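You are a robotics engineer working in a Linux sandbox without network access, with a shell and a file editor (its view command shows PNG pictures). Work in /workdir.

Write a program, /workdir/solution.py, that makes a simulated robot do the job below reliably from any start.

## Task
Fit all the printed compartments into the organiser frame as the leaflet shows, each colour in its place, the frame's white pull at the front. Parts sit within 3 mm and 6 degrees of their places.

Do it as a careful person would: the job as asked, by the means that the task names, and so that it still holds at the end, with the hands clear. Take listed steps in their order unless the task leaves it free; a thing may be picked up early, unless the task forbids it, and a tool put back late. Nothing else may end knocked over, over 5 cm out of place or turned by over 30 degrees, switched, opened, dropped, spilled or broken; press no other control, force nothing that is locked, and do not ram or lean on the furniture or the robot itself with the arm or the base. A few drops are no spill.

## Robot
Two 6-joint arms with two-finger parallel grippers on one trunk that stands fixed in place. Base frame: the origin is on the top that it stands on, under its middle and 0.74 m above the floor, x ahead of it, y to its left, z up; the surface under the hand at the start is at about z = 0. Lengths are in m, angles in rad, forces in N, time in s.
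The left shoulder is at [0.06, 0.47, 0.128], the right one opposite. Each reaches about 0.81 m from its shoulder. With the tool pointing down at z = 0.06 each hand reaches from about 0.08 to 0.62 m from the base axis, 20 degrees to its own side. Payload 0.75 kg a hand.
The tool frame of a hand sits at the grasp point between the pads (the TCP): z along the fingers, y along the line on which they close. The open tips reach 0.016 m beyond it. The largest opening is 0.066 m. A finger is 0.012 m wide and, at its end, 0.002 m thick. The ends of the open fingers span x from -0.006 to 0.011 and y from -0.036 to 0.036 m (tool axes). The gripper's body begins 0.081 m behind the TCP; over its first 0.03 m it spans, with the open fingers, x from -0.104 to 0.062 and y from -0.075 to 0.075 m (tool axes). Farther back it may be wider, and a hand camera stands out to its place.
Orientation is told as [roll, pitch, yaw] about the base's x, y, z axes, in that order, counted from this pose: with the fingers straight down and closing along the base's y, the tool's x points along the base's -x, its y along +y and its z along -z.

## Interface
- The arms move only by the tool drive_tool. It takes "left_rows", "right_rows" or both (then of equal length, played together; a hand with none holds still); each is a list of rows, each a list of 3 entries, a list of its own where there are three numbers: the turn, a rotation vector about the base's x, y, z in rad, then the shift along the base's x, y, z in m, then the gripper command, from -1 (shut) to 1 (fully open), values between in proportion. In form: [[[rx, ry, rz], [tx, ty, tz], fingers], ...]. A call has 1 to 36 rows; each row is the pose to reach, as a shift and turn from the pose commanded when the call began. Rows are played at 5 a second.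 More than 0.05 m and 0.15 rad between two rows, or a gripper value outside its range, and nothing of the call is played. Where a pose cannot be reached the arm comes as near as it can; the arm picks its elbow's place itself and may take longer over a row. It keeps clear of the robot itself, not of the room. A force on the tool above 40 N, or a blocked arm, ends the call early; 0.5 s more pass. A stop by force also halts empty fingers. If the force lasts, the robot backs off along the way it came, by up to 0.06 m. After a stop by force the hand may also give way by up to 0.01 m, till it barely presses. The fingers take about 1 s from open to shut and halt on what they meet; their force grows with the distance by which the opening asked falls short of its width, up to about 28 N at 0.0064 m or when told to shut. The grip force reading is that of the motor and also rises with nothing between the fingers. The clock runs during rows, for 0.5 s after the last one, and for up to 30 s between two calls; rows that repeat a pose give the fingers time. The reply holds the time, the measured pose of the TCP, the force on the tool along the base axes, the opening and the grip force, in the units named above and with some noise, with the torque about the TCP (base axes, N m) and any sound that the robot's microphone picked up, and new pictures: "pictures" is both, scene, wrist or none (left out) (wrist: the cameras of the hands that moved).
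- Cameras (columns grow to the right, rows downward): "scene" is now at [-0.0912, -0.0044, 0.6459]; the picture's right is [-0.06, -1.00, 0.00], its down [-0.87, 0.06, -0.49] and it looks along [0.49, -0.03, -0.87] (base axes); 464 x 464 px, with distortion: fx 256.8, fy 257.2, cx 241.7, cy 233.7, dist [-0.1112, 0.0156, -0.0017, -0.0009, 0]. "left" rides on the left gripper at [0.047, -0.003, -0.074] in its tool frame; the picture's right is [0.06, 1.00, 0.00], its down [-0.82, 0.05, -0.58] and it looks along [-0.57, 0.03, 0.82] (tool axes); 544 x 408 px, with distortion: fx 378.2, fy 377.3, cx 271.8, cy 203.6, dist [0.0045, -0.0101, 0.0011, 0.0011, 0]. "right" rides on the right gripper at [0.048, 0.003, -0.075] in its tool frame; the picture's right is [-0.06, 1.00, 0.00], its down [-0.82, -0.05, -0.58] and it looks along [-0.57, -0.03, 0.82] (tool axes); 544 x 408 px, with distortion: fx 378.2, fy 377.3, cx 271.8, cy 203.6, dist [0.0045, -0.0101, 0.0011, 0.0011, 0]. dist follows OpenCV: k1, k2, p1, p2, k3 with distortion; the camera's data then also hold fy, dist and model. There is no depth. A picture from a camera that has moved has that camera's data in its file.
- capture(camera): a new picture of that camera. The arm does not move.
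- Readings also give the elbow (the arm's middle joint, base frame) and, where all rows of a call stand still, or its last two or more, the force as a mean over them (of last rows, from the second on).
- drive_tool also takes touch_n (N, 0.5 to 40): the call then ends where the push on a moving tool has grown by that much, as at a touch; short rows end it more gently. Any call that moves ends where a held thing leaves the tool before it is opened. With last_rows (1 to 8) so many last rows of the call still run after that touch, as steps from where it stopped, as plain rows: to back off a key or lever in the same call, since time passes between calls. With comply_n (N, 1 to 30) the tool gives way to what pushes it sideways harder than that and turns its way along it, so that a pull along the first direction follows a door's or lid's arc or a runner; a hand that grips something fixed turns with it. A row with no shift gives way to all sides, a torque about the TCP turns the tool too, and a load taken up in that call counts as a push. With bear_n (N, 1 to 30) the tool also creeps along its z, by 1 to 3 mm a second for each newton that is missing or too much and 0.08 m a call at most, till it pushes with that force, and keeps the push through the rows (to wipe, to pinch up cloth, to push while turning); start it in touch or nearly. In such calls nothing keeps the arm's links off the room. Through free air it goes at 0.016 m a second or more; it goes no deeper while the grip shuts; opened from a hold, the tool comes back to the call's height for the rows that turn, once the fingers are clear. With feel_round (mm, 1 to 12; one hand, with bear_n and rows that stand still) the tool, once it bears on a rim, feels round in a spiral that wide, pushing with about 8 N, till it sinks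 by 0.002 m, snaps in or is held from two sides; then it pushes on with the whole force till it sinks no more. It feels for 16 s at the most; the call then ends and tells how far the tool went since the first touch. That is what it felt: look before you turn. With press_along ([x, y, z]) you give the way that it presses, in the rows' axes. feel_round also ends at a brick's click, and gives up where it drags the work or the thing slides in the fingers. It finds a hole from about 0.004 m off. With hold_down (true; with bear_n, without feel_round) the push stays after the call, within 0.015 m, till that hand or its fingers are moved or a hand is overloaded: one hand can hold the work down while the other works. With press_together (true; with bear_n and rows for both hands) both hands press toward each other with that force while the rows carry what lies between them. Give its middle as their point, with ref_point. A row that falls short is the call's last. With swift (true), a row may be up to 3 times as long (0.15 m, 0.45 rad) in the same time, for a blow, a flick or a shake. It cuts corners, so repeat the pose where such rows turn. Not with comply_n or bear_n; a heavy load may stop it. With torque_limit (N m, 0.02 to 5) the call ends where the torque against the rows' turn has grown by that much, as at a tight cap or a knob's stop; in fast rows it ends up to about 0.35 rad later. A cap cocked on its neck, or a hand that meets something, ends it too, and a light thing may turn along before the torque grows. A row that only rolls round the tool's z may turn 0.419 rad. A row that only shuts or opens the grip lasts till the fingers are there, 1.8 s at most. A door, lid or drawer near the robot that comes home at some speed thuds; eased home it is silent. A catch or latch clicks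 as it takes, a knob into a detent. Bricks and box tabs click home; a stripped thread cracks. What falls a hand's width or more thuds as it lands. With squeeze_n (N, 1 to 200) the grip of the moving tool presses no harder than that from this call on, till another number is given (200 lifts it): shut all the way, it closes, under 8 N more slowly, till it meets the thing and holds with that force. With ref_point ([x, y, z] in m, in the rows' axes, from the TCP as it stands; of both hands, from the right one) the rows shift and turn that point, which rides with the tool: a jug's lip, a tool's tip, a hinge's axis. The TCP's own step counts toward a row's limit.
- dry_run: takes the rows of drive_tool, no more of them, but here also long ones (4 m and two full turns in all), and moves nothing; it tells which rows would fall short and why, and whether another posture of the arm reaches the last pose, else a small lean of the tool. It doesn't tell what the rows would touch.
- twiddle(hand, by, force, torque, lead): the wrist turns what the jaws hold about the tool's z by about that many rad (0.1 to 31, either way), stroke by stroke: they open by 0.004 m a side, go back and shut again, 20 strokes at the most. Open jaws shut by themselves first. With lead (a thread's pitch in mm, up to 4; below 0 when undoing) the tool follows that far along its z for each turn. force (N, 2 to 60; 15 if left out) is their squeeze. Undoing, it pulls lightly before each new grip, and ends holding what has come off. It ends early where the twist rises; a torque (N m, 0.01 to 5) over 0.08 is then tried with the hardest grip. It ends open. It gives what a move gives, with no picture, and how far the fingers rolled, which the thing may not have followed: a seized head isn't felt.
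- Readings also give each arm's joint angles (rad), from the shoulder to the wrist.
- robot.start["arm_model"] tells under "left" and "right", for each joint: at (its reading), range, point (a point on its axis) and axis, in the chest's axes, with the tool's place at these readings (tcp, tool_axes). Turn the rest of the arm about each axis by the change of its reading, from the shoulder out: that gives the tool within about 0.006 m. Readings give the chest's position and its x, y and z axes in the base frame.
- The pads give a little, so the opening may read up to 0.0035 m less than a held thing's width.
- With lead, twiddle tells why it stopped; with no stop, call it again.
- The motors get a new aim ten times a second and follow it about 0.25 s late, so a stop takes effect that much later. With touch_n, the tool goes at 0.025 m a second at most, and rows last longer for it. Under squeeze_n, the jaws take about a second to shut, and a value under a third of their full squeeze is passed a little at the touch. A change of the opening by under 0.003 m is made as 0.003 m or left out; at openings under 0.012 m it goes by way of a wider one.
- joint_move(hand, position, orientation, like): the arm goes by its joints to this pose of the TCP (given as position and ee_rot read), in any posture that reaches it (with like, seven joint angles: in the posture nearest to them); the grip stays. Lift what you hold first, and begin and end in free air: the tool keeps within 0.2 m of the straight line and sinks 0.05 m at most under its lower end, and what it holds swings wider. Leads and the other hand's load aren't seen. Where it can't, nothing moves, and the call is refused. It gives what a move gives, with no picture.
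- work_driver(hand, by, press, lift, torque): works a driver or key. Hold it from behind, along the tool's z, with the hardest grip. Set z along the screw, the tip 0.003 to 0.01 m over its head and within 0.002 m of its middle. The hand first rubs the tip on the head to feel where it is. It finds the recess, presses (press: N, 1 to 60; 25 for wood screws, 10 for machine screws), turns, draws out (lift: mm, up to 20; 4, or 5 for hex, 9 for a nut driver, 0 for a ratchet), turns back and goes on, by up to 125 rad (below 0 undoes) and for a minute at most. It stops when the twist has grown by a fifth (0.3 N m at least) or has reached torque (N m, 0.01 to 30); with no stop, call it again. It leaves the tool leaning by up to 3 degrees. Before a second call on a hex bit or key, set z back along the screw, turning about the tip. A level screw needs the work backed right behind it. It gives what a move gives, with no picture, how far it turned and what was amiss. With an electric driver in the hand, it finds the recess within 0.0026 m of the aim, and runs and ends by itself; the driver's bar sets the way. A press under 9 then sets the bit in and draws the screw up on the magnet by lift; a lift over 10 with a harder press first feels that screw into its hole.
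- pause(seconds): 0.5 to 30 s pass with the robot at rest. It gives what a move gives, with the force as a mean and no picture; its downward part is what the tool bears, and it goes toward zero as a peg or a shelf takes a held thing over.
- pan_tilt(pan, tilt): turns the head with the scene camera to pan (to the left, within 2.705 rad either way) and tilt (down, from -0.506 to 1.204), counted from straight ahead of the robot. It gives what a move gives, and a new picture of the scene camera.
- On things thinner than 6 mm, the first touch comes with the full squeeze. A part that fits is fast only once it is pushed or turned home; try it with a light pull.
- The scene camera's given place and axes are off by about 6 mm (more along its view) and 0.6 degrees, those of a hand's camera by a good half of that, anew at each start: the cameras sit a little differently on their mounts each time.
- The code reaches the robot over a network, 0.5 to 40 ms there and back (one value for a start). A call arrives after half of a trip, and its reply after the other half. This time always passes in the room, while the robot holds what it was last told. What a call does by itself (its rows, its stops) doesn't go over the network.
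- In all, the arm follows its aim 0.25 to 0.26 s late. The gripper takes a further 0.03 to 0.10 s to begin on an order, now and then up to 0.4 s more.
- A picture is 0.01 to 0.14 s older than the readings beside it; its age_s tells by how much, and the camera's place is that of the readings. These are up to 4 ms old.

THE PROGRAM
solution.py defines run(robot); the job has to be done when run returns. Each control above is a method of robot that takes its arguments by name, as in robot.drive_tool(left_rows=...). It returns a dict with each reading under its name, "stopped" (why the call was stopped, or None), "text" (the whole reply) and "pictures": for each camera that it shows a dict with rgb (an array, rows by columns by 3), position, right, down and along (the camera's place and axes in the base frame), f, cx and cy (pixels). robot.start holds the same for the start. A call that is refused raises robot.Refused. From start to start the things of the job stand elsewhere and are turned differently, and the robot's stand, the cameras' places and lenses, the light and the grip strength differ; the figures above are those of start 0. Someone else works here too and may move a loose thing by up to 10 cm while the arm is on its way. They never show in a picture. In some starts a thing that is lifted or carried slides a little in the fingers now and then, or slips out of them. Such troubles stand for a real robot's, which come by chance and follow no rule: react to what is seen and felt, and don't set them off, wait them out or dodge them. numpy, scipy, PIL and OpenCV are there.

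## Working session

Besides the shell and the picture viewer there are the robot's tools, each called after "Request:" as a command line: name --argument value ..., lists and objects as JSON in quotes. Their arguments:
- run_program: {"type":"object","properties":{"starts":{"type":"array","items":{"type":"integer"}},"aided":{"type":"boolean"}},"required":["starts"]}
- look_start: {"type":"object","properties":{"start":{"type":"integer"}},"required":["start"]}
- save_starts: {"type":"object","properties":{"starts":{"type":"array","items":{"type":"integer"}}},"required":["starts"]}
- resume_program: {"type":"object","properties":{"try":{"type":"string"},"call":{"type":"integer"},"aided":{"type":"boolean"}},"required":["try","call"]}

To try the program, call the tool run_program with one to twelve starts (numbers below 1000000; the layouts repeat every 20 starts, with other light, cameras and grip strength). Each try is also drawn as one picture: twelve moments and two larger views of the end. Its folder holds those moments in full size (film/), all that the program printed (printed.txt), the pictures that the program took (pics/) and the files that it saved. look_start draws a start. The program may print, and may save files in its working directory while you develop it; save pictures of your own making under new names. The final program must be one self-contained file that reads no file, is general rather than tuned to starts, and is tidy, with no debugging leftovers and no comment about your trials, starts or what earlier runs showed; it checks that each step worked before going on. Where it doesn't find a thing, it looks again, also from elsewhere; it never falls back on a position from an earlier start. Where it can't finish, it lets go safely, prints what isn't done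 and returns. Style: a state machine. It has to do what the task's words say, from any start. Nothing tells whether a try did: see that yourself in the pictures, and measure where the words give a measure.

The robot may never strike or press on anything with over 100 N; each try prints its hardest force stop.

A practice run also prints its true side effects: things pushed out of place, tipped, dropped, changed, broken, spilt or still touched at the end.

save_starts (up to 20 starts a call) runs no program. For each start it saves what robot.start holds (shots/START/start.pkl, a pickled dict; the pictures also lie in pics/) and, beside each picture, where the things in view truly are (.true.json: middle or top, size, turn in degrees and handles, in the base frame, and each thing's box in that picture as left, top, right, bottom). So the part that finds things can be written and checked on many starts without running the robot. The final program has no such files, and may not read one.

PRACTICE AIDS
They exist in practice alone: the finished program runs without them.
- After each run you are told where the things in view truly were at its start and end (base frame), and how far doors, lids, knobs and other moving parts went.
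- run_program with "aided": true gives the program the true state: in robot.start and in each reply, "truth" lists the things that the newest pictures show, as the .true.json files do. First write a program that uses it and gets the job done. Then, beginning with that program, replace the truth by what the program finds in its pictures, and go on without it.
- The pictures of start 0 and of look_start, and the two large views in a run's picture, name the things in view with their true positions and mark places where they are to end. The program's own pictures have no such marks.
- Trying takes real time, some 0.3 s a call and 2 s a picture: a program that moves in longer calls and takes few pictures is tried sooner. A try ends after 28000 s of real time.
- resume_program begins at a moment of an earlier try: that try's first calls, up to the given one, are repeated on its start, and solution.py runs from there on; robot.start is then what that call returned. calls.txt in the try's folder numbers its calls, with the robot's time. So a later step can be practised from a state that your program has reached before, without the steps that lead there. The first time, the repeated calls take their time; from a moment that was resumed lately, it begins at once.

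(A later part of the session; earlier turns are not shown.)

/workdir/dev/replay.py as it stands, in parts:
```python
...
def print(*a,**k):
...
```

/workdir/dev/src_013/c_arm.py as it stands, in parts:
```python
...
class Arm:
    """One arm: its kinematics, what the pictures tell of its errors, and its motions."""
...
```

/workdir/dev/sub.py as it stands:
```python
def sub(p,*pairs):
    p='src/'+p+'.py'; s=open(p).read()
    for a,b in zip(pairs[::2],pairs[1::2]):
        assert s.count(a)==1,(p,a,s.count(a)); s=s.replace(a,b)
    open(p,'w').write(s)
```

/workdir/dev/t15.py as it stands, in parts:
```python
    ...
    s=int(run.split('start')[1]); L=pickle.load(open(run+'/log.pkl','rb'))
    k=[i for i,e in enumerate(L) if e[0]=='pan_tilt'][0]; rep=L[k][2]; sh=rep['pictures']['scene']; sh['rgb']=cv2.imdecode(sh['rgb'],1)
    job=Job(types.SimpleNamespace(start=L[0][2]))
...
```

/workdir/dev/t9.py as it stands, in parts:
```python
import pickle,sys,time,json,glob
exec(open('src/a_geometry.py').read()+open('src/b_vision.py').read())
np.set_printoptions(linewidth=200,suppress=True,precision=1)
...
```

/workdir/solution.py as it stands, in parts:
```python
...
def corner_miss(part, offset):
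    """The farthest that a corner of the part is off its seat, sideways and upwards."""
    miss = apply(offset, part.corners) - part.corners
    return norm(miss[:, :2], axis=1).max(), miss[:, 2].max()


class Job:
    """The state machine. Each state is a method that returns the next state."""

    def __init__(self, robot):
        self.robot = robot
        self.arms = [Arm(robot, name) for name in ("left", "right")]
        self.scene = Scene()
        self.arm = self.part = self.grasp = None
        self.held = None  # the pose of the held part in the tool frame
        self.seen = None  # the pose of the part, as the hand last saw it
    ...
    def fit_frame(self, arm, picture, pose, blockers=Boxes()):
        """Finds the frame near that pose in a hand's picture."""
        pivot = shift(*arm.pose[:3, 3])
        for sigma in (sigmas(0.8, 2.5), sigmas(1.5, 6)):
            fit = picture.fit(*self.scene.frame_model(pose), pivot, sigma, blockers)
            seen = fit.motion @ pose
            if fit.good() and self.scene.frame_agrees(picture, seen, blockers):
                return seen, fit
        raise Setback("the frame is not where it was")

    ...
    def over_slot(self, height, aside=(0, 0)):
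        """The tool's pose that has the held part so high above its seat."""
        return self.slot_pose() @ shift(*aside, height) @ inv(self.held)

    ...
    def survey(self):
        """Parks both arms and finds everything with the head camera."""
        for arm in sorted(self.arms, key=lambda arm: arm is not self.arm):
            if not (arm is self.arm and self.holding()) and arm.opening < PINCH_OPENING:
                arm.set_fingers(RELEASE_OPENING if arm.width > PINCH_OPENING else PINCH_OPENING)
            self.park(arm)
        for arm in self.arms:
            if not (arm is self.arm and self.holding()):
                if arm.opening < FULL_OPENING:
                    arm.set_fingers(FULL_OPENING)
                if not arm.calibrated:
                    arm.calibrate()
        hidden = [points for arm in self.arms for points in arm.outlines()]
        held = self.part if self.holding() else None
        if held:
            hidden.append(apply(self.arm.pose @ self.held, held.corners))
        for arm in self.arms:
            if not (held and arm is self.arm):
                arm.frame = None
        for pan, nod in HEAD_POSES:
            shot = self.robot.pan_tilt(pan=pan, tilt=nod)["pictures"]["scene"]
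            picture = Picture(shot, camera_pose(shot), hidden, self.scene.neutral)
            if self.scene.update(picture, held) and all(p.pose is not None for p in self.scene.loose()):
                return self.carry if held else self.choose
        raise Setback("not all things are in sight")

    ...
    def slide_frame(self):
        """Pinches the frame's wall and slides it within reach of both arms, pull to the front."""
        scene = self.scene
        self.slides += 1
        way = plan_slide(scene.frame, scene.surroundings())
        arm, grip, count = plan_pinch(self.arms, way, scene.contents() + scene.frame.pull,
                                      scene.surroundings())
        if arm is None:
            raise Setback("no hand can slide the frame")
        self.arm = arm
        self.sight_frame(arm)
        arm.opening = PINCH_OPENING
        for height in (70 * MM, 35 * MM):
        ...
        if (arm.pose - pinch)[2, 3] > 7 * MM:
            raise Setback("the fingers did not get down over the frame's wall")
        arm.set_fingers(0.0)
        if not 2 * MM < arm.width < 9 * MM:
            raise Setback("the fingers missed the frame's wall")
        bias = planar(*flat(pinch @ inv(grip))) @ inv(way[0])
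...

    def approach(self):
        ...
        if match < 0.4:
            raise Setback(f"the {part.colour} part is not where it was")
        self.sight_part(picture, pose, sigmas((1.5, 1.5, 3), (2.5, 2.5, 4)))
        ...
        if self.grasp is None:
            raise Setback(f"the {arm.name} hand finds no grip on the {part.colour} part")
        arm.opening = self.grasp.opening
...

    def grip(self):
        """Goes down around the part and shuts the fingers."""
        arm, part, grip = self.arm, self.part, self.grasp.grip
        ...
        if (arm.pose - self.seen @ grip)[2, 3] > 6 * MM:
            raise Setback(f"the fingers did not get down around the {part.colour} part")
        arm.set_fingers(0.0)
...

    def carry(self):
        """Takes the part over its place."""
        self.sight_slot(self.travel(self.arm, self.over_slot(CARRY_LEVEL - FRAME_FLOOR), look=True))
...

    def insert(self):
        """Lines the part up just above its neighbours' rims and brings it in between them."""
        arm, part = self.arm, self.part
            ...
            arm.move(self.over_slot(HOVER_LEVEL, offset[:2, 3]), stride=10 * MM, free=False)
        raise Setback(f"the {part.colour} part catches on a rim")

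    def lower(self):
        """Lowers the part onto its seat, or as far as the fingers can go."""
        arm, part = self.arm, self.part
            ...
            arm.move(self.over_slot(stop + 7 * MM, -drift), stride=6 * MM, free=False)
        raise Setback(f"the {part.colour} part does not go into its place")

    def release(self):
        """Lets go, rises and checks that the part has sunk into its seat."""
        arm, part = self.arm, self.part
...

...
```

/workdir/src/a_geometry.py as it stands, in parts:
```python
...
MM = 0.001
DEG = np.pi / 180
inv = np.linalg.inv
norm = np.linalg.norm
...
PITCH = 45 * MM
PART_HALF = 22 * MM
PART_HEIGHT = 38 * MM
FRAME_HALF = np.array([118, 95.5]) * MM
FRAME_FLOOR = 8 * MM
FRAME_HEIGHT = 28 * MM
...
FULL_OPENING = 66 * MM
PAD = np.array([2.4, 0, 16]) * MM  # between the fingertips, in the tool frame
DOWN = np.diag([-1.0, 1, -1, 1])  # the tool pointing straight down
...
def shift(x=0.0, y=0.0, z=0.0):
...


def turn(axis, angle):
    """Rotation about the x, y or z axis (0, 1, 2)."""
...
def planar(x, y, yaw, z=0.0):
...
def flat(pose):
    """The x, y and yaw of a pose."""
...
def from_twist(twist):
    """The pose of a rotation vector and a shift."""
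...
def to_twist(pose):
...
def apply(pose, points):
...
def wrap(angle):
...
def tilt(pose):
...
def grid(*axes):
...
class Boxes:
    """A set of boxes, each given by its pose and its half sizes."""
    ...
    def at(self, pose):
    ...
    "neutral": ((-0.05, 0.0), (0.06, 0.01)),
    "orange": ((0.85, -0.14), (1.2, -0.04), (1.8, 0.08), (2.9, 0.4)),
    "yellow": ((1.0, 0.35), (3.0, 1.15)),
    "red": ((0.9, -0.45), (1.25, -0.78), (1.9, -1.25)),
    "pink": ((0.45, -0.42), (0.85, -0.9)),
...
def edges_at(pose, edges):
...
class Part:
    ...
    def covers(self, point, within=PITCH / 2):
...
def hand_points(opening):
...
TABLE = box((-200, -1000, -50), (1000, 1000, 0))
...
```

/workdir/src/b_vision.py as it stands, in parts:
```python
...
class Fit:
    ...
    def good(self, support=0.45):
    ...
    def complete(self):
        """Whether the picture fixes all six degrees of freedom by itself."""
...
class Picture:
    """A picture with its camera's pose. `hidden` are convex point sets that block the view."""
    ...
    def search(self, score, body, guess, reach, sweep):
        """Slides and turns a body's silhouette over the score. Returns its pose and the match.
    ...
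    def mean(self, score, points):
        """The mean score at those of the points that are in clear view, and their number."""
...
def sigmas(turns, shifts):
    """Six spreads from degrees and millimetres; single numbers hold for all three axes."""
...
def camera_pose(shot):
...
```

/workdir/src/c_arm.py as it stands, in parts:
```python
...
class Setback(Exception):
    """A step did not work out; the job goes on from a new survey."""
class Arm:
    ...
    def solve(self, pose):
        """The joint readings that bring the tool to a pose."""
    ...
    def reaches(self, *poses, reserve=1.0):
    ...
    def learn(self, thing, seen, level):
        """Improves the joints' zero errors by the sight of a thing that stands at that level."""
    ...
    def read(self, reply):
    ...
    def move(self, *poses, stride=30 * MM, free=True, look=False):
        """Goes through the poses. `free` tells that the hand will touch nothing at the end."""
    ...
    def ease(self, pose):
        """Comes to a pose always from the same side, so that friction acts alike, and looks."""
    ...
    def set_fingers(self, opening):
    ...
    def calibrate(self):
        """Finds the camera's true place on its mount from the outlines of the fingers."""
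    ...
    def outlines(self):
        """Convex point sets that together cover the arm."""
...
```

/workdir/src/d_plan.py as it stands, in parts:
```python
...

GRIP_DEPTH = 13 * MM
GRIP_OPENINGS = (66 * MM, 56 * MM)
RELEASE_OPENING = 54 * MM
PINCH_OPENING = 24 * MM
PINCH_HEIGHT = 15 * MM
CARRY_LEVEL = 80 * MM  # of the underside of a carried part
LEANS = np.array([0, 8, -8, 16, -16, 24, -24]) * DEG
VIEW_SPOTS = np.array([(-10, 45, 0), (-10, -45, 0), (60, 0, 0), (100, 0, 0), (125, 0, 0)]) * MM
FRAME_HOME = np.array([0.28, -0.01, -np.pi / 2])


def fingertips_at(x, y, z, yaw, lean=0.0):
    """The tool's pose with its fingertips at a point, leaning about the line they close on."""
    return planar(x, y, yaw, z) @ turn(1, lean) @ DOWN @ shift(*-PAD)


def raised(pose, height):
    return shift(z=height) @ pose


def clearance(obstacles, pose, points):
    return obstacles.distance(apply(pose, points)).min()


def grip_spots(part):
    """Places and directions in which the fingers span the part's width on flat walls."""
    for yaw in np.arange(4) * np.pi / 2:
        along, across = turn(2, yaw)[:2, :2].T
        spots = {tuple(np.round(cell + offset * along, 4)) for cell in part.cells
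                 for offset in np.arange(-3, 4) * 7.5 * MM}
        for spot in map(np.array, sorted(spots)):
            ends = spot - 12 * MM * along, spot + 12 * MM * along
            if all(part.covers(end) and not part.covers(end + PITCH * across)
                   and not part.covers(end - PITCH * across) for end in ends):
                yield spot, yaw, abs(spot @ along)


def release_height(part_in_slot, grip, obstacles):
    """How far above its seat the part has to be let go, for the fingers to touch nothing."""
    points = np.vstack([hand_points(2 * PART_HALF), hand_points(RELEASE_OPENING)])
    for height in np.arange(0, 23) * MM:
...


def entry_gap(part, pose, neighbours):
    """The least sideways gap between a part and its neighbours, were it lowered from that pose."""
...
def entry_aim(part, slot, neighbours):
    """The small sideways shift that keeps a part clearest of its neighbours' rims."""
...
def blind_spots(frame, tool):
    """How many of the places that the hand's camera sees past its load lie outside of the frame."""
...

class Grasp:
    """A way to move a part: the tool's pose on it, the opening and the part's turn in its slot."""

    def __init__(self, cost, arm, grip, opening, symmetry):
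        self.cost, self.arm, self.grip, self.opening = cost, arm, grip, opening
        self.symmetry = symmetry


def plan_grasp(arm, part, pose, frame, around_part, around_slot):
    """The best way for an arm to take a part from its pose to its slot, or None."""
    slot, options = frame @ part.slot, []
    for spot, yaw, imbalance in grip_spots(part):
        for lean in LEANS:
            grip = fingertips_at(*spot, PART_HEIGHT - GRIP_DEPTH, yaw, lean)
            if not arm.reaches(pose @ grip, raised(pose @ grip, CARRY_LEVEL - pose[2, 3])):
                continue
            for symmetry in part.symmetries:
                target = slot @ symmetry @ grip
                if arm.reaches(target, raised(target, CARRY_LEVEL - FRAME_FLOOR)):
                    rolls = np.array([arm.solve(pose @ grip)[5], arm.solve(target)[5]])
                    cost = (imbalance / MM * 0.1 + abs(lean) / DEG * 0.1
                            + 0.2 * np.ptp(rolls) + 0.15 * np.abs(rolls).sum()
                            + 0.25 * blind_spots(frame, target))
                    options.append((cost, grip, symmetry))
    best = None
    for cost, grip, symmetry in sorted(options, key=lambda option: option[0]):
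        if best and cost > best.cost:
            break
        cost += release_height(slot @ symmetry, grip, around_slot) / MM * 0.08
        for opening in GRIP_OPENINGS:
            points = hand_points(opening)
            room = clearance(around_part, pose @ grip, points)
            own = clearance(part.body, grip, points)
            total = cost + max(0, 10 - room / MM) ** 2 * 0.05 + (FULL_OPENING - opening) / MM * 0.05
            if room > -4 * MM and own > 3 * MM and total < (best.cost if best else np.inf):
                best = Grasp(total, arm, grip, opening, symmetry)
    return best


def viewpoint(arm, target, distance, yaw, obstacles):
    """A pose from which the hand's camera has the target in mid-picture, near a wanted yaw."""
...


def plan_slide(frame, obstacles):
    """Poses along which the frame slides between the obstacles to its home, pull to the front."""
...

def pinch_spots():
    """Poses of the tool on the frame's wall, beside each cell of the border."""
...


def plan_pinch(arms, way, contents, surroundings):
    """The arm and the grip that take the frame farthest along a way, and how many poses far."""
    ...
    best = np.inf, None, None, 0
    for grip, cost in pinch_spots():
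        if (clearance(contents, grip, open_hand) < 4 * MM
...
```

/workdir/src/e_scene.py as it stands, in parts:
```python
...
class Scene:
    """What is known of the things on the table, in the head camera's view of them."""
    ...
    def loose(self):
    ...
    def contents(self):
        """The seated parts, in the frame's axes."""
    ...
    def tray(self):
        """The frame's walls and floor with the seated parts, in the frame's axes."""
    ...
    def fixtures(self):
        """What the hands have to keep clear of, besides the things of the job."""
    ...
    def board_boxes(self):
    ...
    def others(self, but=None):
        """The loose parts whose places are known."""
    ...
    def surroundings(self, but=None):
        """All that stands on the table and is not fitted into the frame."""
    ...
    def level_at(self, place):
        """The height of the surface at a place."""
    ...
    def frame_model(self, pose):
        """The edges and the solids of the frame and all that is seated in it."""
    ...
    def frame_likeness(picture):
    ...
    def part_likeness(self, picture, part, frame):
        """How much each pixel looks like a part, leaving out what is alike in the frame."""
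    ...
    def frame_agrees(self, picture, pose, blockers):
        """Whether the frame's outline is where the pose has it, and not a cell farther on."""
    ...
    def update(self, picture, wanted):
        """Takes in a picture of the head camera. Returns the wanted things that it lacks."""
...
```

View /workdir/dev/a.png

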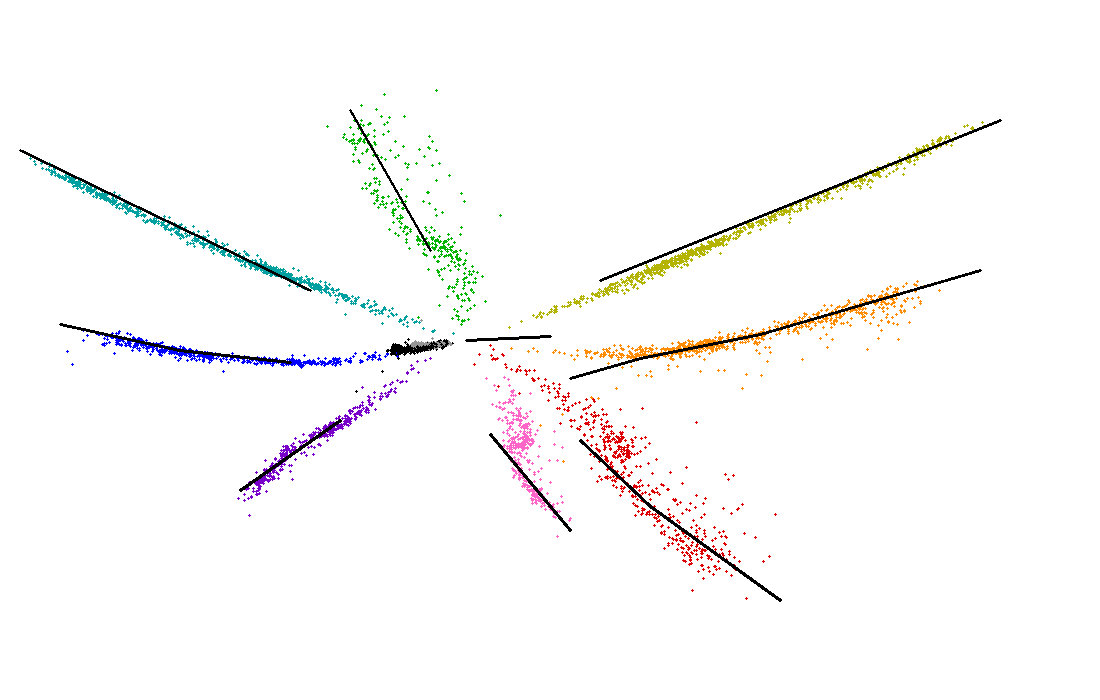

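```bash
cd /workdir && python - <<'EOF'
exec(open('dev/sub.py').read())
sub('a_geometry','((0.85, -0.14), (1.2, -0.04), (1.8, 0.08), (2.9, 0.4))','((0.95, -0.06), (1.2, -0.03), (1.8, 0.08), (2.9, 0.4))',
'((0.9, -0.45), (1.25, -0.78), (1.9, -1.25))','((0.82, -0.34), (1.25, -0.75), (1.9, -1.25))')
s=open('src/d_plan.py').read()
a=s.index('GRIP_DEPTH = 13'); b=s.index('def release_height')
s=s[:a]+'''GRIP_DEPTH = 13 * MM
GRIP_OPENINGS = (66 * MM, 56 * MM)
RELEASE_OPENING = 54 * MM
PINCH_OPENING = 24 * MM
PINCH_HEIGHT = 15 * MM
CARRY_LEVEL = 80 * MM  # of the underside of a carried part
LEANS = np.array([0, 8, -8, 16, -16, 24, -24]) * DEG
STEEP_LEANS = np.array([0, 14, -14, 28, -28, 42, -42, 56, -56]) * DEG
MAX_SLANT = 42 * DEG  # of the tool, from the vertical
VIEW_SPOTS = np.array([(-10, 45, 0), (-10, -45, 0), (60, 0, 0), (100, 0, 0), (125, 0, 0)]) * MM
FRAME_HOME = np.array([0.28, -0.01, -np.pi / 2])


def fingertips_at(x, y, z, yaw, lean=0.0):
    """The tool's pose with its fingertips at a point, leaning about the line they close on."""
    return planar(x, y, yaw, z) @ turn(1, lean) @ DOWN @ shift(*-PAD)


def raised(pose, height):
    return shift(z=height) @ pose


def drawn_back(tool, distance):
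    return tool @ shift(z=-distance)


def slant(tool):
    return tilt(tool @ DOWN)


def clearance(obstacles, pose, points):
    return obstacles.distance(apply(pose, points)).min()


def resting(part, place, rotation):
    """The pose of a part that is turned so, with its middle over a place and its lowest corner on it."""
    corners = apply(rotation, part.corners)
    return shift(*place - np.r_[corners[:, :2].mean(0), corners[:, 2].min()]) @ rotation


def fallen_poses(part, place):
    """The ways in which a part may lie that has come to rest on something, or on its side."""
    for yaw in np.arange(4) * np.pi / 2:
        for lift in (0, 19, 38):
            if yaw < 2 * np.pi / len(part.symmetries):
                yield resting(part, place + (0, 0, lift * MM), turn(2, yaw))
        for axis in np.arange(0, 360 / len(part.symmetries), 45) * DEG:
            for angle, lift in ((18, 5), (38, 0), (38, 20), (62, 0), (90, 0)):
                rotation = turn(2, yaw + axis) @ turn(0, angle * DEG) @ turn(2, -axis)
                yield resting(part, place + (0, 0, lift * MM), rotation)


def grip_spots(part):
    """Places and directions in which the fingers span the part's width on flat walls."""
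    for yaw in np.arange(4) * np.pi / 2:
        along, across = turn(2, yaw)[:2, :2].T
        spots = {tuple(np.round(cell + offset * along, 4)) for cell in part.cells
                 for offset in np.arange(-3, 4) * 7.5 * MM}
        for spot in map(np.array, sorted(spots)):
            ends = spot - 12 * MM * along, spot + 12 * MM * along
            if all(part.covers(end) and not part.covers(end + PITCH * across)
                   and not part.covers(end - PITCH * across) for end in ends):
                yield np.r_[spot, PART_HEIGHT - GRIP_DEPTH], yaw, abs(spot @ along)


def wall_spots(part):
    """Places and directions in which the fingers pinch one of the part's walls or dividers."""
    for yaw in np.arange(4) * np.pi / 2:
        along, across = turn(2, yaw)[:2, :2].T
        for cell in part.cells:
            for side, offset in grid((1, -1), (0, 7, -7, 13, -13)):
                shared = part.covers(cell + side * PITCH * across)
                distance, height = (22.5, 19) if shared else (21, 26)
                spot = cell + (side * distance * across + offset * along) * MM
                yield np.r_[spot, height * MM], yaw, norm(spot)


'''+s[b:]
a=s.index('class Grasp'); b=s.index('def viewpoint')
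s=s[:a]+'''class Grasp:
    """A way to take a part: the tool's pose on it, the opening before, and the width it holds.

    `symmetry` is the part's turn in its slot; without one, the part is only set down elsewhere.
    """

    def __init__(self, cost, arm, grip, opening, span=2 * PART_HALF, symmetry=None):
        self.cost, self.arm, self.grip, self.opening = cost, arm, grip, opening
        self.span, self.symmetry = span, symmetry


def can_lift(arm, tool):
    return slant(tool) < MAX_SLANT and arm.reaches(tool, drawn_back(tool, 50 * MM),
                                                   raised(tool, CARRY_LEVEL - FRAME_FLOOR))


def crowding(part, pose, grip, opening, obstacles):
    """The cost of having little room for the open hand; infinite where there is none."""
    points = hand_points(opening)
    room = clearance(obstacles, pose @ grip, points)
    if room < -2 * MM or clearance(part.walls, grip, points) < 3 * MM:
        return np.inf
    return max(0, 10 - room / MM) ** 2 * 0.05


def plan_grasp(arm, part, pose, frame, around_part, around_slot):
    """The best way for an arm to take a part from its pose to its slot, or None."""
    slot, options = frame @ part.slot, []
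    for spot, yaw, imbalance in grip_spots(part):
        for lean in LEANS:
            grip = fingertips_at(*spot, yaw, lean)
            if not can_lift(arm, pose @ grip):
                continue
            for symmetry in part.symmetries:
                target = slot @ symmetry @ grip
                if arm.reaches(target, raised(target, CARRY_LEVEL - FRAME_FLOOR)):
                    rolls = np.array([arm.solve(pose @ grip)[5], arm.solve(target)[5]])
                    cost = (imbalance / MM * 0.1 + abs(lean) / DEG * 0.1
                            + 0.2 * np.ptp(rolls) + 0.15 * np.abs(rolls).sum()
                            + 0.25 * blind_spots(frame, target))
                    options.append((cost, grip, symmetry))
    best = Grasp(np.inf, arm, None, None)
    for cost, grip, symmetry in sorted(options, key=lambda option: option[0]):
        if cost > best.cost:
            break
        cost += release_height(slot @ symmetry, grip, around_slot) / MM * 0.08
        for opening in GRIP_OPENINGS:
            total = (cost + crowding(part, pose, grip, opening, around_part)
                     + (FULL_OPENING - opening) / MM * 0.05)
            if total < best.cost:
                best = Grasp(total, arm, grip, opening, symmetry=symmetry)
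    return best if best.cost < np.inf else None


def plan_rescue(arm, part, pose, obstacles):
    """The best way to take a part that is tipped or hemmed in, to set it down elsewhere, or None."""
    best = Grasp(np.inf, arm, None, None)
    for spots, openings, span, extra in ((grip_spots, GRIP_OPENINGS, 2 * PART_HALF, 0),
                                         (wall_spots, (PINCH_OPENING, 16 * MM), 2.5 * MM, 3)):
        for spot, yaw, imbalance in spots(part):
            for lean in STEEP_LEANS:
                grip = fingertips_at(*spot, yaw, lean)
                cost = (extra + imbalance / MM * 0.05
                        + (lean ** 2 + slant(pose @ grip) ** 2) / DEG ** 2 * 0.002)
                camera_height = (grip @ arm.mount)[2, 3]
                if cost < best.cost and camera_height > 70 * MM and can_lift(arm, pose @ grip):
                    for rank, opening in enumerate(openings):
                        total = cost + 0.5 * rank + crowding(part, pose, grip, opening, obstacles)
                        if total < best.cost:
                            best = Grasp(total, arm, grip, opening, span)
    return best if best.cost < np.inf else None


def free_places(part, obstacles, boards, near):
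    """Level places with room around them for the part, the best first."""
    step = 5 * MM
    xs, ys = np.arange(0.02, 0.62, step), np.arange(-0.64, 0.64, step)
    room = obstacles.distance(grid(xs, ys, [20 * MM]))
    tall = Boxes((pose, half + (0, 0, 1)) for pose, half in boards.items)
    to_edge = np.abs(tall.distance(grid(xs, ys, [0])))
    room = np.minimum(room, to_edge + 20 * MM).reshape(len(xs), len(ys))
    places = grid(np.arange(0.14, 0.5, 0.02), np.arange(-0.52, 0.53, 0.02),
                  np.arange(0, 360 / len(part.symmetries), 30) * DEG)
    outline = (part.cells[:, None] + grid((-1, 0, 1), (-1, 0, 1)) * PART_HALF).reshape(-1, 2)
    costs = []
    for place in places:
        cells = (outline @ planar(*place)[:2, :2].T + place[:2] - (xs[0], ys[0])) / step
        gap = room[tuple(np.round(cells).astype(int).T)].min() / MM
        costs.append(max(0, 50 - gap) ** 2 * 0.01 + norm(place[:2] - near) / MM * 0.01)
    return places[np.argsort(costs)[:len(costs) // 4]]


def plan_set_down(arm, part, held, place, obstacles):
    """The tool's pose that stands the held part at a place, as upright as can be, or None."""
    points = hand_points(FULL_OPENING)
    closing = inv(held)[:3, 1]
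    for angle in np.array([0, 12, -12, 24, -24]) * DEG:
        for symmetry in part.symmetries:
            rotation = turn(2, flat(place)[2]) @ symmetry @ from_twist(np.r_[angle * closing, 0, 0, 0])
            tool = resting(part, place[:3, 3], rotation) @ inv(held)
            if can_lift(arm, tool) and clearance(obstacles, tool, points) > 8 * MM:
                return tool
    return None


'''+s[b:]
s=s.replace("def pinch_spots():","def frame_pinches():").replace("in pinch_spots()","in frame_pinches()")
open('src/d_plan.py','w').write(s)
EOF
cat > src/f_job.py <<'EOF'


# --------------------------------------------------------------------------------------- job

PARK = (0.27, 0.46, 0.2)
TRAVEL_HEIGHT = 0.10  # of an empty hand
HEAD_POSES = ((0.0, 1.0), (0.25, 0.9), (-0.25, 0.9), (0.0, 1.15))
HOVER_LEVEL = 44 * MM  # of the part above its seat
ENTRY_LEVEL = 25 * MM
SEAT_TOLERANCE = 2.5 * MM
MAX_ATTEMPTS = 7  # for each part
MAX_SLIDES = 8
MAX_SETBACKS = 40


def corner_miss(part, offset):
    """The farthest that a corner of the part is off its seat, sideways and upwards."""
    miss = apply(offset, part.corners) - part.corners
    return norm(miss[:, :2], axis=1).max(), miss[:, 2].max()


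def sits_well(part, offset):
    return any(max(corner_miss(part, offset @ symmetry)) < SEAT_TOLERANCE
               for symmetry in part.symmetries)


class Job:
    """The state machine. Each state is a method that returns the next state."""

    def __init__(self, robot):
        self.robot = robot
        self.arms = [Arm(robot, name) for name in ("left", "right")]
        self.scene = Scene()
        self.arm = self.part = self.grasp = None
        self.held = None  # the pose of the held part in the tool frame
        self.seen = None  # the pose of the part, as the hand last saw it
        self.setbacks = self.slides = self.inspections = 0

    def run(self):
        state = self.survey
        while state:
            try:
                state = state()
            except (Setback, self.robot.Refused) as setback:
                print(f"{state.__name__}: {setback}")
                self.setbacks += 1
                if self.setbacks < MAX_SETBACKS:
                    state = self.survey
                else:
                    state = self.withdraw if self.setbacks < MAX_SETBACKS + 3 else None
        undone = [part.colour for part in self.scene.loose()]
        print("Not fitted: " + ", ".join(undone) if undone else "All compartments are fitted.")

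    # Moving about

    def lifted(self, arm, extra=0.0):
        """The way straight up, till neither the hand nor its load can touch anything."""
        height = TRAVEL_HEIGHT - arm.pose[2, 3]
        if self.holding(arm):
            height = CARRY_LEVEL - apply(arm.pose @ self.held, self.part.corners)[:, 2].min()
        poses = [raised(arm.pose, h) for h in np.arange(height + extra, 10 * MM, -10 * MM)]
        return [pose for pose in poses if arm.reaches(pose, reserve=0.2)][:1]

    def park(self, arm, extra=0.0):
        place = shift(*np.multiply(PARK, (1, arm.side, 1)))
        if norm(arm.pose[:3, 3] - place[:3, 3]) > 0.04:
            arm.move(*self.lifted(arm, extra), place @ DOWN)

    def travel(self, arm, *poses, look=False):
        for other in self.arms:
            if other is not arm:
                self.park(other)
        return arm.move(*self.lifted(arm), *poses, look=look)

    def holding(self, arm):
        if arm is not self.arm or self.held is None:
            return False
        if abs(arm.width - self.grasp.span) > min(6 * MM, 0.7 * self.grasp.span):
            self.held = None
        return self.held is not None

    def check_grip(self):
        if not self.holding(self.arm):
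            raise Setback(f"the {self.part.colour} part is not between the fingers")

    def let_go(self, arm):
        """Opens the fingers just enough to free whatever they have."""
        arm.set_fingers(min(max(arm.width + 11 * MM, 16 * MM), FULL_OPENING))
        if arm is self.arm:
            self.held = None

    def clear_hands(self):
        """Parks both arms. Only a part that is well held goes along."""
        for arm in sorted(self.arms, key=lambda arm: arm is not self.arm):
            if arm.opening == 0 and not self.holding(arm):
                self.let_go(arm)
            self.park(arm, extra=50 * MM)

    # Seeing

    def frame_pose(self, arm):
        return arm.offset @ self.scene.frame.pose if arm.frame is None else arm.frame

    def slot_pose(self):
        return self.frame_pose(self.arm) @ self.part.slot @ self.grasp.symmetry

    def sight_frame(self, arm, picture, pose=None, blockers=Boxes()):
        """Finds the frame in a hand's picture, near where it is expected, and learns from it."""
        pose = self.frame_pose(arm) if pose is None else pose
        pivot = shift(*arm.pose[:3, 3])
        for sigma in (sigmas(0.8, 2.5), sigmas(1.5, 6)):
            fit = picture.fit(*self.scene.frame_model(pose), pivot, sigma, blockers)
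            seen = fit.motion @ pose
            if fit.good() and self.scene.frame_agrees(picture, seen, blockers):
                arm.frame = arm.learn(self.scene.frame, seen, 0.0) if fit.complete() else seen
                return
        raise Setback("the frame is not where it was")

    def overlook_frame(self, arm):
        """Looks at the whole frame with an empty hand. Returns the picture and the tool's pose."""
        scene, pose = self.scene, self.frame_pose(arm)
        heading = np.arctan2(*(pose[:2, 3] - arm.shoulder[:2])[::-1])
        heading += (0, 45, -45)[self.setbacks % 3] * DEG
        arm.opening = FULL_OPENING
        picture = self.travel(arm, viewpoint(arm, pose[:3, 3], 0.27, heading, scene.surroundings()),
                              look=True)
        pose, _ = picture.search(scene.frame_likeness(picture), scene.frame.body + scene.contents(),
                                 pose, 60 * MM, 8 * DEG)
        for _ in range(2):
            pose = picture.fit(*scene.frame_model(pose), pose, sigmas(3, (7, 7, 10))).motion @ pose
        self.sight_frame(arm, picture, pose)
        arm.offset = shift(*(arm.frame - scene.frame.pose)[:2, 3])
        arm.neutral = picture.neutral
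        return picture

    def fit_part(self, picture, pose, *spreads, pivot=None):
        """Fits the part's edges near a pose, with one spread after the other till it is good."""
        part = self.part
        pivot = pose @ shift(z=PART_HEIGHT) if pivot is None else pivot
        blockers = self.scene.frame_model(self.frame_pose(self.arm))[1]
        for sigma in spreads:
            fit = picture.fit(edges_at(pose, part.edges), part.walls.at(pose), pivot, sigma, blockers)
            if fit.good(0.6):
                break
        return fit.motion @ pose, fit

    def outline_agrees(self, picture, pose):
        """Whether the part's colour lies where the pose has it, and not a cell farther on."""
        score = self.scene.part_likeness(picture, self.part, self.frame_pose(self.arm))
        best, match = picture.search(score, self.part.core, pose, 55 * MM, 0)
        return match < 0.25 or norm((best - pose)[:2, 3]) < 15 * MM

    def sight_part(self, picture, pose, *spreads):
        """Finds the loose part near a pose in the hand's picture. Tells whether it did."""
        pose, fit = self.fit_part(picture, pose, *spreads)
        if not fit.good(0.6) or not self.outline_agrees(picture, pose):
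            return False
        level = self.scene.level_at(self.part.pose[:3, 3])
        standing = tilt(pose) < 6 * DEG and self.frame_gap(pose) > 0
        self.seen = self.arm.learn(self.part, pose, level) if standing and fit.complete() else pose
        return True

    def locate(self, picture, rough):
        """Finds the loose part around a rough pose, standing or else in whatever way it fell."""
        part = self.part
        score = self.scene.part_likeness(picture, part, self.arm.frame)
        pose, match = picture.search(score, part.core, rough, 70 * MM, np.pi / len(part.symmetries))
        if match < 0.25:
            if self.frame_gap(rough) > 0:
                raise Setback(f"the {part.colour} part is not where it was")
            pose = rough
        if self.sight_part(picture, pose, sigmas((1.5, 1.5, 3), (2.5, 2.5, 4)), sigmas(4, 7)):
            return True
        guesses = [picture.search(score, part.core, guess, 35 * MM, np.pi / 4)
                   for guess in fallen_poses(part, pose[:3, 3])]
        guesses.sort(key=lambda guess: -guess[1])
        fits = [self.fit_part(picture, guess, sigmas(6, 5)) for guess, _ in guesses[:32]]
        fits.sort(key=lambda pair: -pair[1].support)
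        fits = [self.fit_part(picture, guess, sigmas(4, 5)) for guess, _ in fits[:8]]
        pose, fit = max(fits, key=lambda pair: pair[1].support * pair[1].count ** 0.25)
        return self.sight_part(picture, pose, sigmas(2, 3))

    def frame_gap(self, pose):
        """How far the part at that pose is from the frame's outline; negative within it."""
        outline = apply(pose, self.part.corners) * (1, 1, 0) + (0, 0, FRAME_HEIGHT / 2)
        return self.scene.frame.body.at(self.frame_pose(self.arm)).distance(outline).min()

    def seat_offset(self, picture, pose):
        """Finds the frame beside the part at that pose. Returns the part's pose in its slot."""
        arm = self.arm
        in_hand = inv(arm.pose) @ pose
        self.sight_frame(arm, picture, blockers=self.part.walls.at(pose))
        return inv(arm.frame @ self.part.slot) @ arm.pose @ in_hand

    def sight_held(self, picture):
        """Finds the held part in the hand's picture."""
        self.check_grip()
        tool = self.arm.pose
        pose, fit = self.fit_part(picture, tool @ self.held, sigmas((1, 2, 1), (2, 1, 2)),
                                  sigmas((3, 10, 3), (7, 2, 7)), pivot=tool @ shift(*PAD))
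        if not fit.good(0.55):
            raise Setback(f"the {self.part.colour} part has shifted in the fingers")
        self.held = inv(tool) @ pose

    def sight_slot(self, picture):
        """Finds the held part and the frame. Returns the part's offset from its seat."""
        self.sight_held(picture)
        return inv(self.grasp.symmetry) @ self.seat_offset(picture, self.arm.pose @ self.held)

    def neighbours(self, picture):
        """All that is around the part, placed by the hand's picture where that shows it."""
        arm, scene = self.arm, self.scene
        nudge = (self.seen - arm.offset @ self.part.pose)[:2, 3]
        offset = shift(*nudge * (norm(nudge) < 35 * MM)) @ arm.offset
        boxes = TABLE + scene.tray().at(arm.frame) + (scene.fixtures() + scene.board_boxes()).at(offset)
        for other in scene.others(self.part):
            pose = offset @ other.pose
            if norm((pose - self.seen)[:2, 3]) < 0.15 and other.colour != self.part.colour:
                score = scene.part_likeness(picture, other, arm.frame)
                seen, match = picture.search(score, other.core, pose, 25 * MM, 10 * DEG)
                pose = seen if match > 0.55 else pose
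            boxes += other.body.at(pose)
        return boxes

    # Planning

    def over_slot(self, height, aside=(0, 0)):
        """The tool's pose that has the held part so high above its seat."""
        return self.slot_pose() @ shift(*aside, height) @ inv(self.held)

    def plan(self, arm, pose, obstacles):
        """The arm's best way to take the part from that pose to its slot, or None."""
        frame = self.frame_pose(arm)
        around_slot = self.scene.tray().at(frame) + self.scene.fixtures().at(arm.offset)
        return plan_grasp(arm, self.part, pose, frame, obstacles, around_slot)

    def plan_by_survey(self, pose):
        """The best way to take the part to its slot from a pose in the head camera's view."""
        scene = self.scene
        obstacles = scene.surroundings(self.part) + scene.tray().at(scene.frame.pose)
        grasps = [self.plan(arm, arm.offset @ pose, obstacles.at(arm.offset)) for arm in self.arms]
        return min(filter(None, grasps), key=lambda grasp: grasp.cost, default=None)

    def in_frame(self, part):
        middle = apply(inv(self.scene.frame.pose), part.pose[:3, 3])[:2]
        return (np.abs(middle) < FRAME_HALF + 10 * MM).all()

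    # States

    def survey(self):
        """Parks both arms and finds everything with the head camera."""
        scene = self.scene
        self.clear_hands()
        for arm in self.arms:
            arm.frame = None
            if not arm.calibrated and not self.holding(arm):
                arm.set_fingers(FULL_OPENING)
                arm.calibrate()
        hidden = [points for arm in self.arms for points in arm.outlines()]
        wanted = [scene.frame] + scene.loose()
        if self.holding(self.arm):
            hidden.append(apply(self.arm.pose @ self.held, self.part.corners))
            wanted.remove(self.part)
            self.part.pose = None
        for pan, nod in HEAD_POSES:
            shot = self.robot.pan_tilt(pan=pan, tilt=nod)["pictures"]["scene"]
            wanted = scene.update(Picture(shot, camera_pose(shot), hidden, scene.neutral), wanted)
            if not wanted:
                break
        if scene.frame in wanted or any(part.pose is None for part in wanted):
            raise Setback("not all things are in sight")
        return self.set_down if self.holding(self.arm) else self.choose

    def choose(self):
        """Picks the next part in the leaflet's order, and the arm for it."""
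        scene = self.scene
        waiting = [part for part in scene.others() if part.attempts < MAX_ATTEMPTS]
        if not waiting:
            return self.inspect
        self.part = part = next(filter(self.in_frame, waiting), waiting[0])
        self.grasp = self.plan_by_survey(part.pose)
        x, y, yaw = flat(scene.frame.pose) - FRAME_HOME
        astray = abs(x) > 0.04 and not self.slides or np.hypot(x, y) > 0.02 and not self.grasp
        if (astray or abs(wrap(yaw)) > 10 * DEG) and self.slides < MAX_SLIDES and not self.in_frame(part):
            return self.slide_frame
        part.attempts += 1
        self.arm = self.grasp.arm if self.grasp else self.arms[part.pose[1, 3] < 0]
        if self.arm.frame is None:
            self.overlook_frame(self.arm)
        return self.approach

    def slide_frame(self):
        """Pinches the frame's wall and slides it within reach of both arms, pull to the front."""
        scene = self.scene
        self.slides += 1
        way = plan_slide(scene.frame, scene.surroundings())
        arm, grip, count = plan_pinch(self.arms, way, scene.contents() + scene.frame.pull,
                                      scene.surroundings())
        if arm is None:
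            return self.choose
        self.arm = arm
        self.overlook_frame(arm)
        arm.opening = PINCH_OPENING
        self.sight_frame(arm, self.travel(arm, raised(arm.frame @ grip, 70 * MM), look=True))
        self.sight_frame(arm, arm.move(raised(arm.frame @ grip, 35 * MM), look=True))
        pinch = arm.frame @ grip
        arm.move(pinch, stride=10 * MM, free=False)
        if (arm.pose - pinch)[2, 3] > 7 * MM:
            raise Setback("the fingers did not get down over the frame's wall")
        arm.set_fingers(0.0)
        if not 2 * MM < arm.width < 9 * MM:
            raise Setback("the fingers missed the frame's wall")
        bias = planar(*flat(pinch @ inv(grip))) @ inv(way[0])
        arm.move(*(bias @ place @ grip for place in way[1:count]), free=False)
        arm.set_fingers(PINCH_OPENING)
        return self.survey

    def approach(self):
        """Looks at the part from above, from other sides if need be, and settles the grasp."""
        arm, part = self.arm, self.part
        rough = arm.offset @ part.pose
        heading = flat(rough @ self.grasp.grip @ DOWN)[2] if self.grasp else 0.0
        arm.opening = FULL_OPENING
        for swing in np.array([0, 2, 1, -1]) * np.pi / 2 + (part.attempts - 1) * 0.7:
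            view = viewpoint(arm, (rough @ shift(z=PART_HEIGHT))[:3, 3], 0.2, heading + swing,
                             self.scene.surroundings())
            picture = self.travel(arm, view, look=True)
            if self.locate(picture, rough):
                break
        else:
            raise Setback(f"the {part.colour} part is not where it was")
        if norm((self.seen - arm.frame @ part.slot)[:3, 3]) < 15 * MM:
            in_hand = inv(arm.pose) @ self.seen
            if sits_well(part, self.seat_offset(picture, self.seen)):
                part.seated = True
                return self.choose
            self.seen = arm.pose @ in_hand
        obstacles = self.neighbours(picture)
        in_turn = part is next(p for p in self.scene.loose() if p is part or p.attempts < MAX_ATTEMPTS)
        self.grasp = (in_turn and self.plan(arm, self.seen, obstacles)
                      or plan_rescue(arm, part, self.seen, obstacles))
        if not self.grasp:
            raise Setback(f"the {arm.name} hand finds no grip on the {part.colour} part")
        return self.grip

    def grip(self):
        """Goes down around the part and shuts the fingers."""
        arm, part, grip = self.arm, self.part, self.grasp.grip
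        arm.opening = self.grasp.opening
        above = drawn_back(self.seen @ grip, GRIP_DEPTH + 17 * MM)
        picture = arm.move(raised(above, 25 * MM), above, look=True)
        if not self.sight_part(picture, self.seen, sigmas(1.5, 3), sigmas(3, 6)):
            raise Setback(f"the {part.colour} part is not where it was")
        goal = self.seen @ grip
        if norm((inv(goal) @ arm.pose)[:2, 3]) > 2.5 * MM:
            arm.move(drawn_back(goal, GRIP_DEPTH + 7 * MM), stride=10 * MM)
        arm.move(goal, stride=10 * MM, free=False)
        if (inv(goal) @ arm.pose)[2, 3] < -6 * MM:
            raise Setback(f"the fingers did not get down around the {part.colour} part")
        arm.set_fingers(0.0)
        miss = to_twist(inv(goal) @ arm.pose) * (0, 1, 0, 1, 0, 1)
        self.held = inv(grip @ from_twist(miss))
        self.check_grip()
        return self.set_down if self.grasp.symmetry is None else self.carry

    def carry(self):
        """Takes the part over its place."""
        self.part.pose = self.scene.frame.pose @ self.part.slot
        self.sight_slot(self.travel(self.arm, self.over_slot(CARRY_LEVEL - FRAME_FLOOR), look=True))
        return self.insert

    def insert(self):
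        """Lines the part up just above its neighbours' rims and brings it in between them."""
        arm, part = self.arm, self.part
        slot, neighbours = part.slot @ self.grasp.symmetry, self.scene.contents()
        best, drift = entry_aim(part, slot, neighbours), np.zeros(2)

        def entered(*way, aim):
            goal = self.over_slot(ENTRY_LEVEL, aim)
            arm.move(*way, goal, stride=2 * MM if way else 6 * MM, free=False)
            return (arm.pose - goal)[2, 3] < 4.5 * MM

        for attempt in range(6):
            aim = best + 0.3 * MM * attempt * turn(2, 2.4 * attempt)[:2, 0]
            for _ in range(3):
                offset = self.sight_slot(arm.ease(self.over_slot(HOVER_LEVEL, aim - drift)))
                landing = shift(*(drift + best - aim)) @ offset
                if (corner_miss(part, landing)[0] < 3.5 * MM
                        and entry_gap(part, slot @ landing, neighbours) > 0.2 * MM):
                    break
            if entered(aim=aim - drift):
                return self.lower
            caught = self.sight_slot(arm.picture())[:2, 3]
            beyond = best + 4 * MM * (best - caught) / norm(best - caught)
            if entered(self.over_slot(29 * MM, aim - drift), self.over_slot(28 * MM, beyond), aim=best):
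                return self.lower
            drift += 0.6 * (caught - aim)
            arm.move(self.over_slot(HOVER_LEVEL, best), stride=10 * MM, free=False)
        raise Setback(f"the {part.colour} part catches on a rim")

    def lower(self):
        """Lowers the part onto its seat, or as far as the fingers can go."""
        arm, part = self.arm, self.part
        stop = release_height(self.slot_pose(), inv(self.held), self.scene.tray().at(arm.frame))
        drift = np.zeros(2)
        for _ in range(4 if stop < np.inf else 0):
            goal = self.over_slot(stop or -3 * MM, -drift)
            offset = self.sight_slot(arm.move(goal, stride=6 * MM, free=False, look=True))
            if corner_miss(part, offset)[0] < 2.5 * MM and offset[2, 3] < stop + 5 * MM:
                return self.release
            drift += 0.7 * offset[:2, 3]
            arm.move(self.over_slot(stop + 7 * MM, -drift), stride=6 * MM, free=False)
        raise Setback(f"the {part.colour} part does not go into its place")

    def release(self):
        """Lets go, rises and checks that the part has sunk into its seat."""
        arm, part = self.arm, self.part
        self.let_go(arm)
        picture = arm.move(raised(arm.pose, 20 * MM), *self.lifted(arm), stride=15 * MM, look=True)
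        pose, fit = self.fit_part(picture, self.slot_pose(), sigmas(1.5, 3))
        part.seated = (fit.good(0.55) and self.outline_agrees(picture, pose)
                       and sits_well(part, self.seat_offset(picture, pose)))
        return self.choose

    def set_down(self):
        """Stands the held part on a free spot, from where it can be taken anew."""
        arm, part, scene = self.arm, self.part, self.scene
        obstacles = (scene.surroundings(part) + scene.frame.halo.at(scene.frame.pose)
                     + scene.contents().at(scene.frame.pose))
        near = arm.shoulder[:2] + (0.25, -0.15 * arm.side)
        lift = self.lifted(arm)
        if lift:
            self.sight_held(arm.move(*lift, stride=15 * MM, look=True))
        for x, y, yaw in free_places(part, obstacles, scene.board_boxes(), near):
            place = planar(x, y, yaw, scene.level_at((x, y)))
            tool = plan_set_down(arm, part, self.held, arm.offset @ place,
                                 TABLE + obstacles.at(arm.offset))
            if tool is not None and self.plan_by_survey(place):
                break
        else:
            raise Setback(f"there is no room to set the {part.colour} part down")
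        part.pose = place
        self.travel(arm, raised(tool, CARRY_LEVEL - place[2, 3]))
        arm.move(raised(tool, 20 * MM))
        arm.move(raised(tool, -4 * MM), stride=8 * MM, free=False)
        self.let_go(arm)
        arm.move(drawn_back(arm.pose, 30 * MM), stride=10 * MM, free=False)
        return self.survey

    def inspect(self):
        """Looks over the filled frame, and sends the parts that it doubts to a closer look."""
        seated = self.scene.seated()
        if not seated or self.inspections:
            return self.withdraw
        self.inspections += 1
        arm = self.arm
        picture = self.overlook_frame(arm)
        tool = arm.pose
        frame = picture.pose @ inv(tool @ arm.mount) @ arm.frame
        for self.part in seated:
            self.part.seated = False
            slot = frame @ self.part.slot
            pose, fit = self.fit_part(picture, slot, sigmas(1, 1.5))
            self.part.seated = fit.good(0.5) and sits_well(self.part, inv(slot) @ pose)
            self.part.pose = self.scene.frame.pose @ self.part.slot
        return self.choose

    def withdraw(self):
        """Lets go of all and takes the hands clear."""
        if self.holding(self.arm):
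            arm = self.arm
            lowest = apply(arm.pose @ self.held, self.part.corners)[:, 2].min()
            arm.move(raised(arm.pose, -lowest), stride=10 * MM, free=False)
            self.let_go(arm)
        self.clear_hands()


def run(robot):
    Job(robot).run()
EOF
```

```text
(no output)
```

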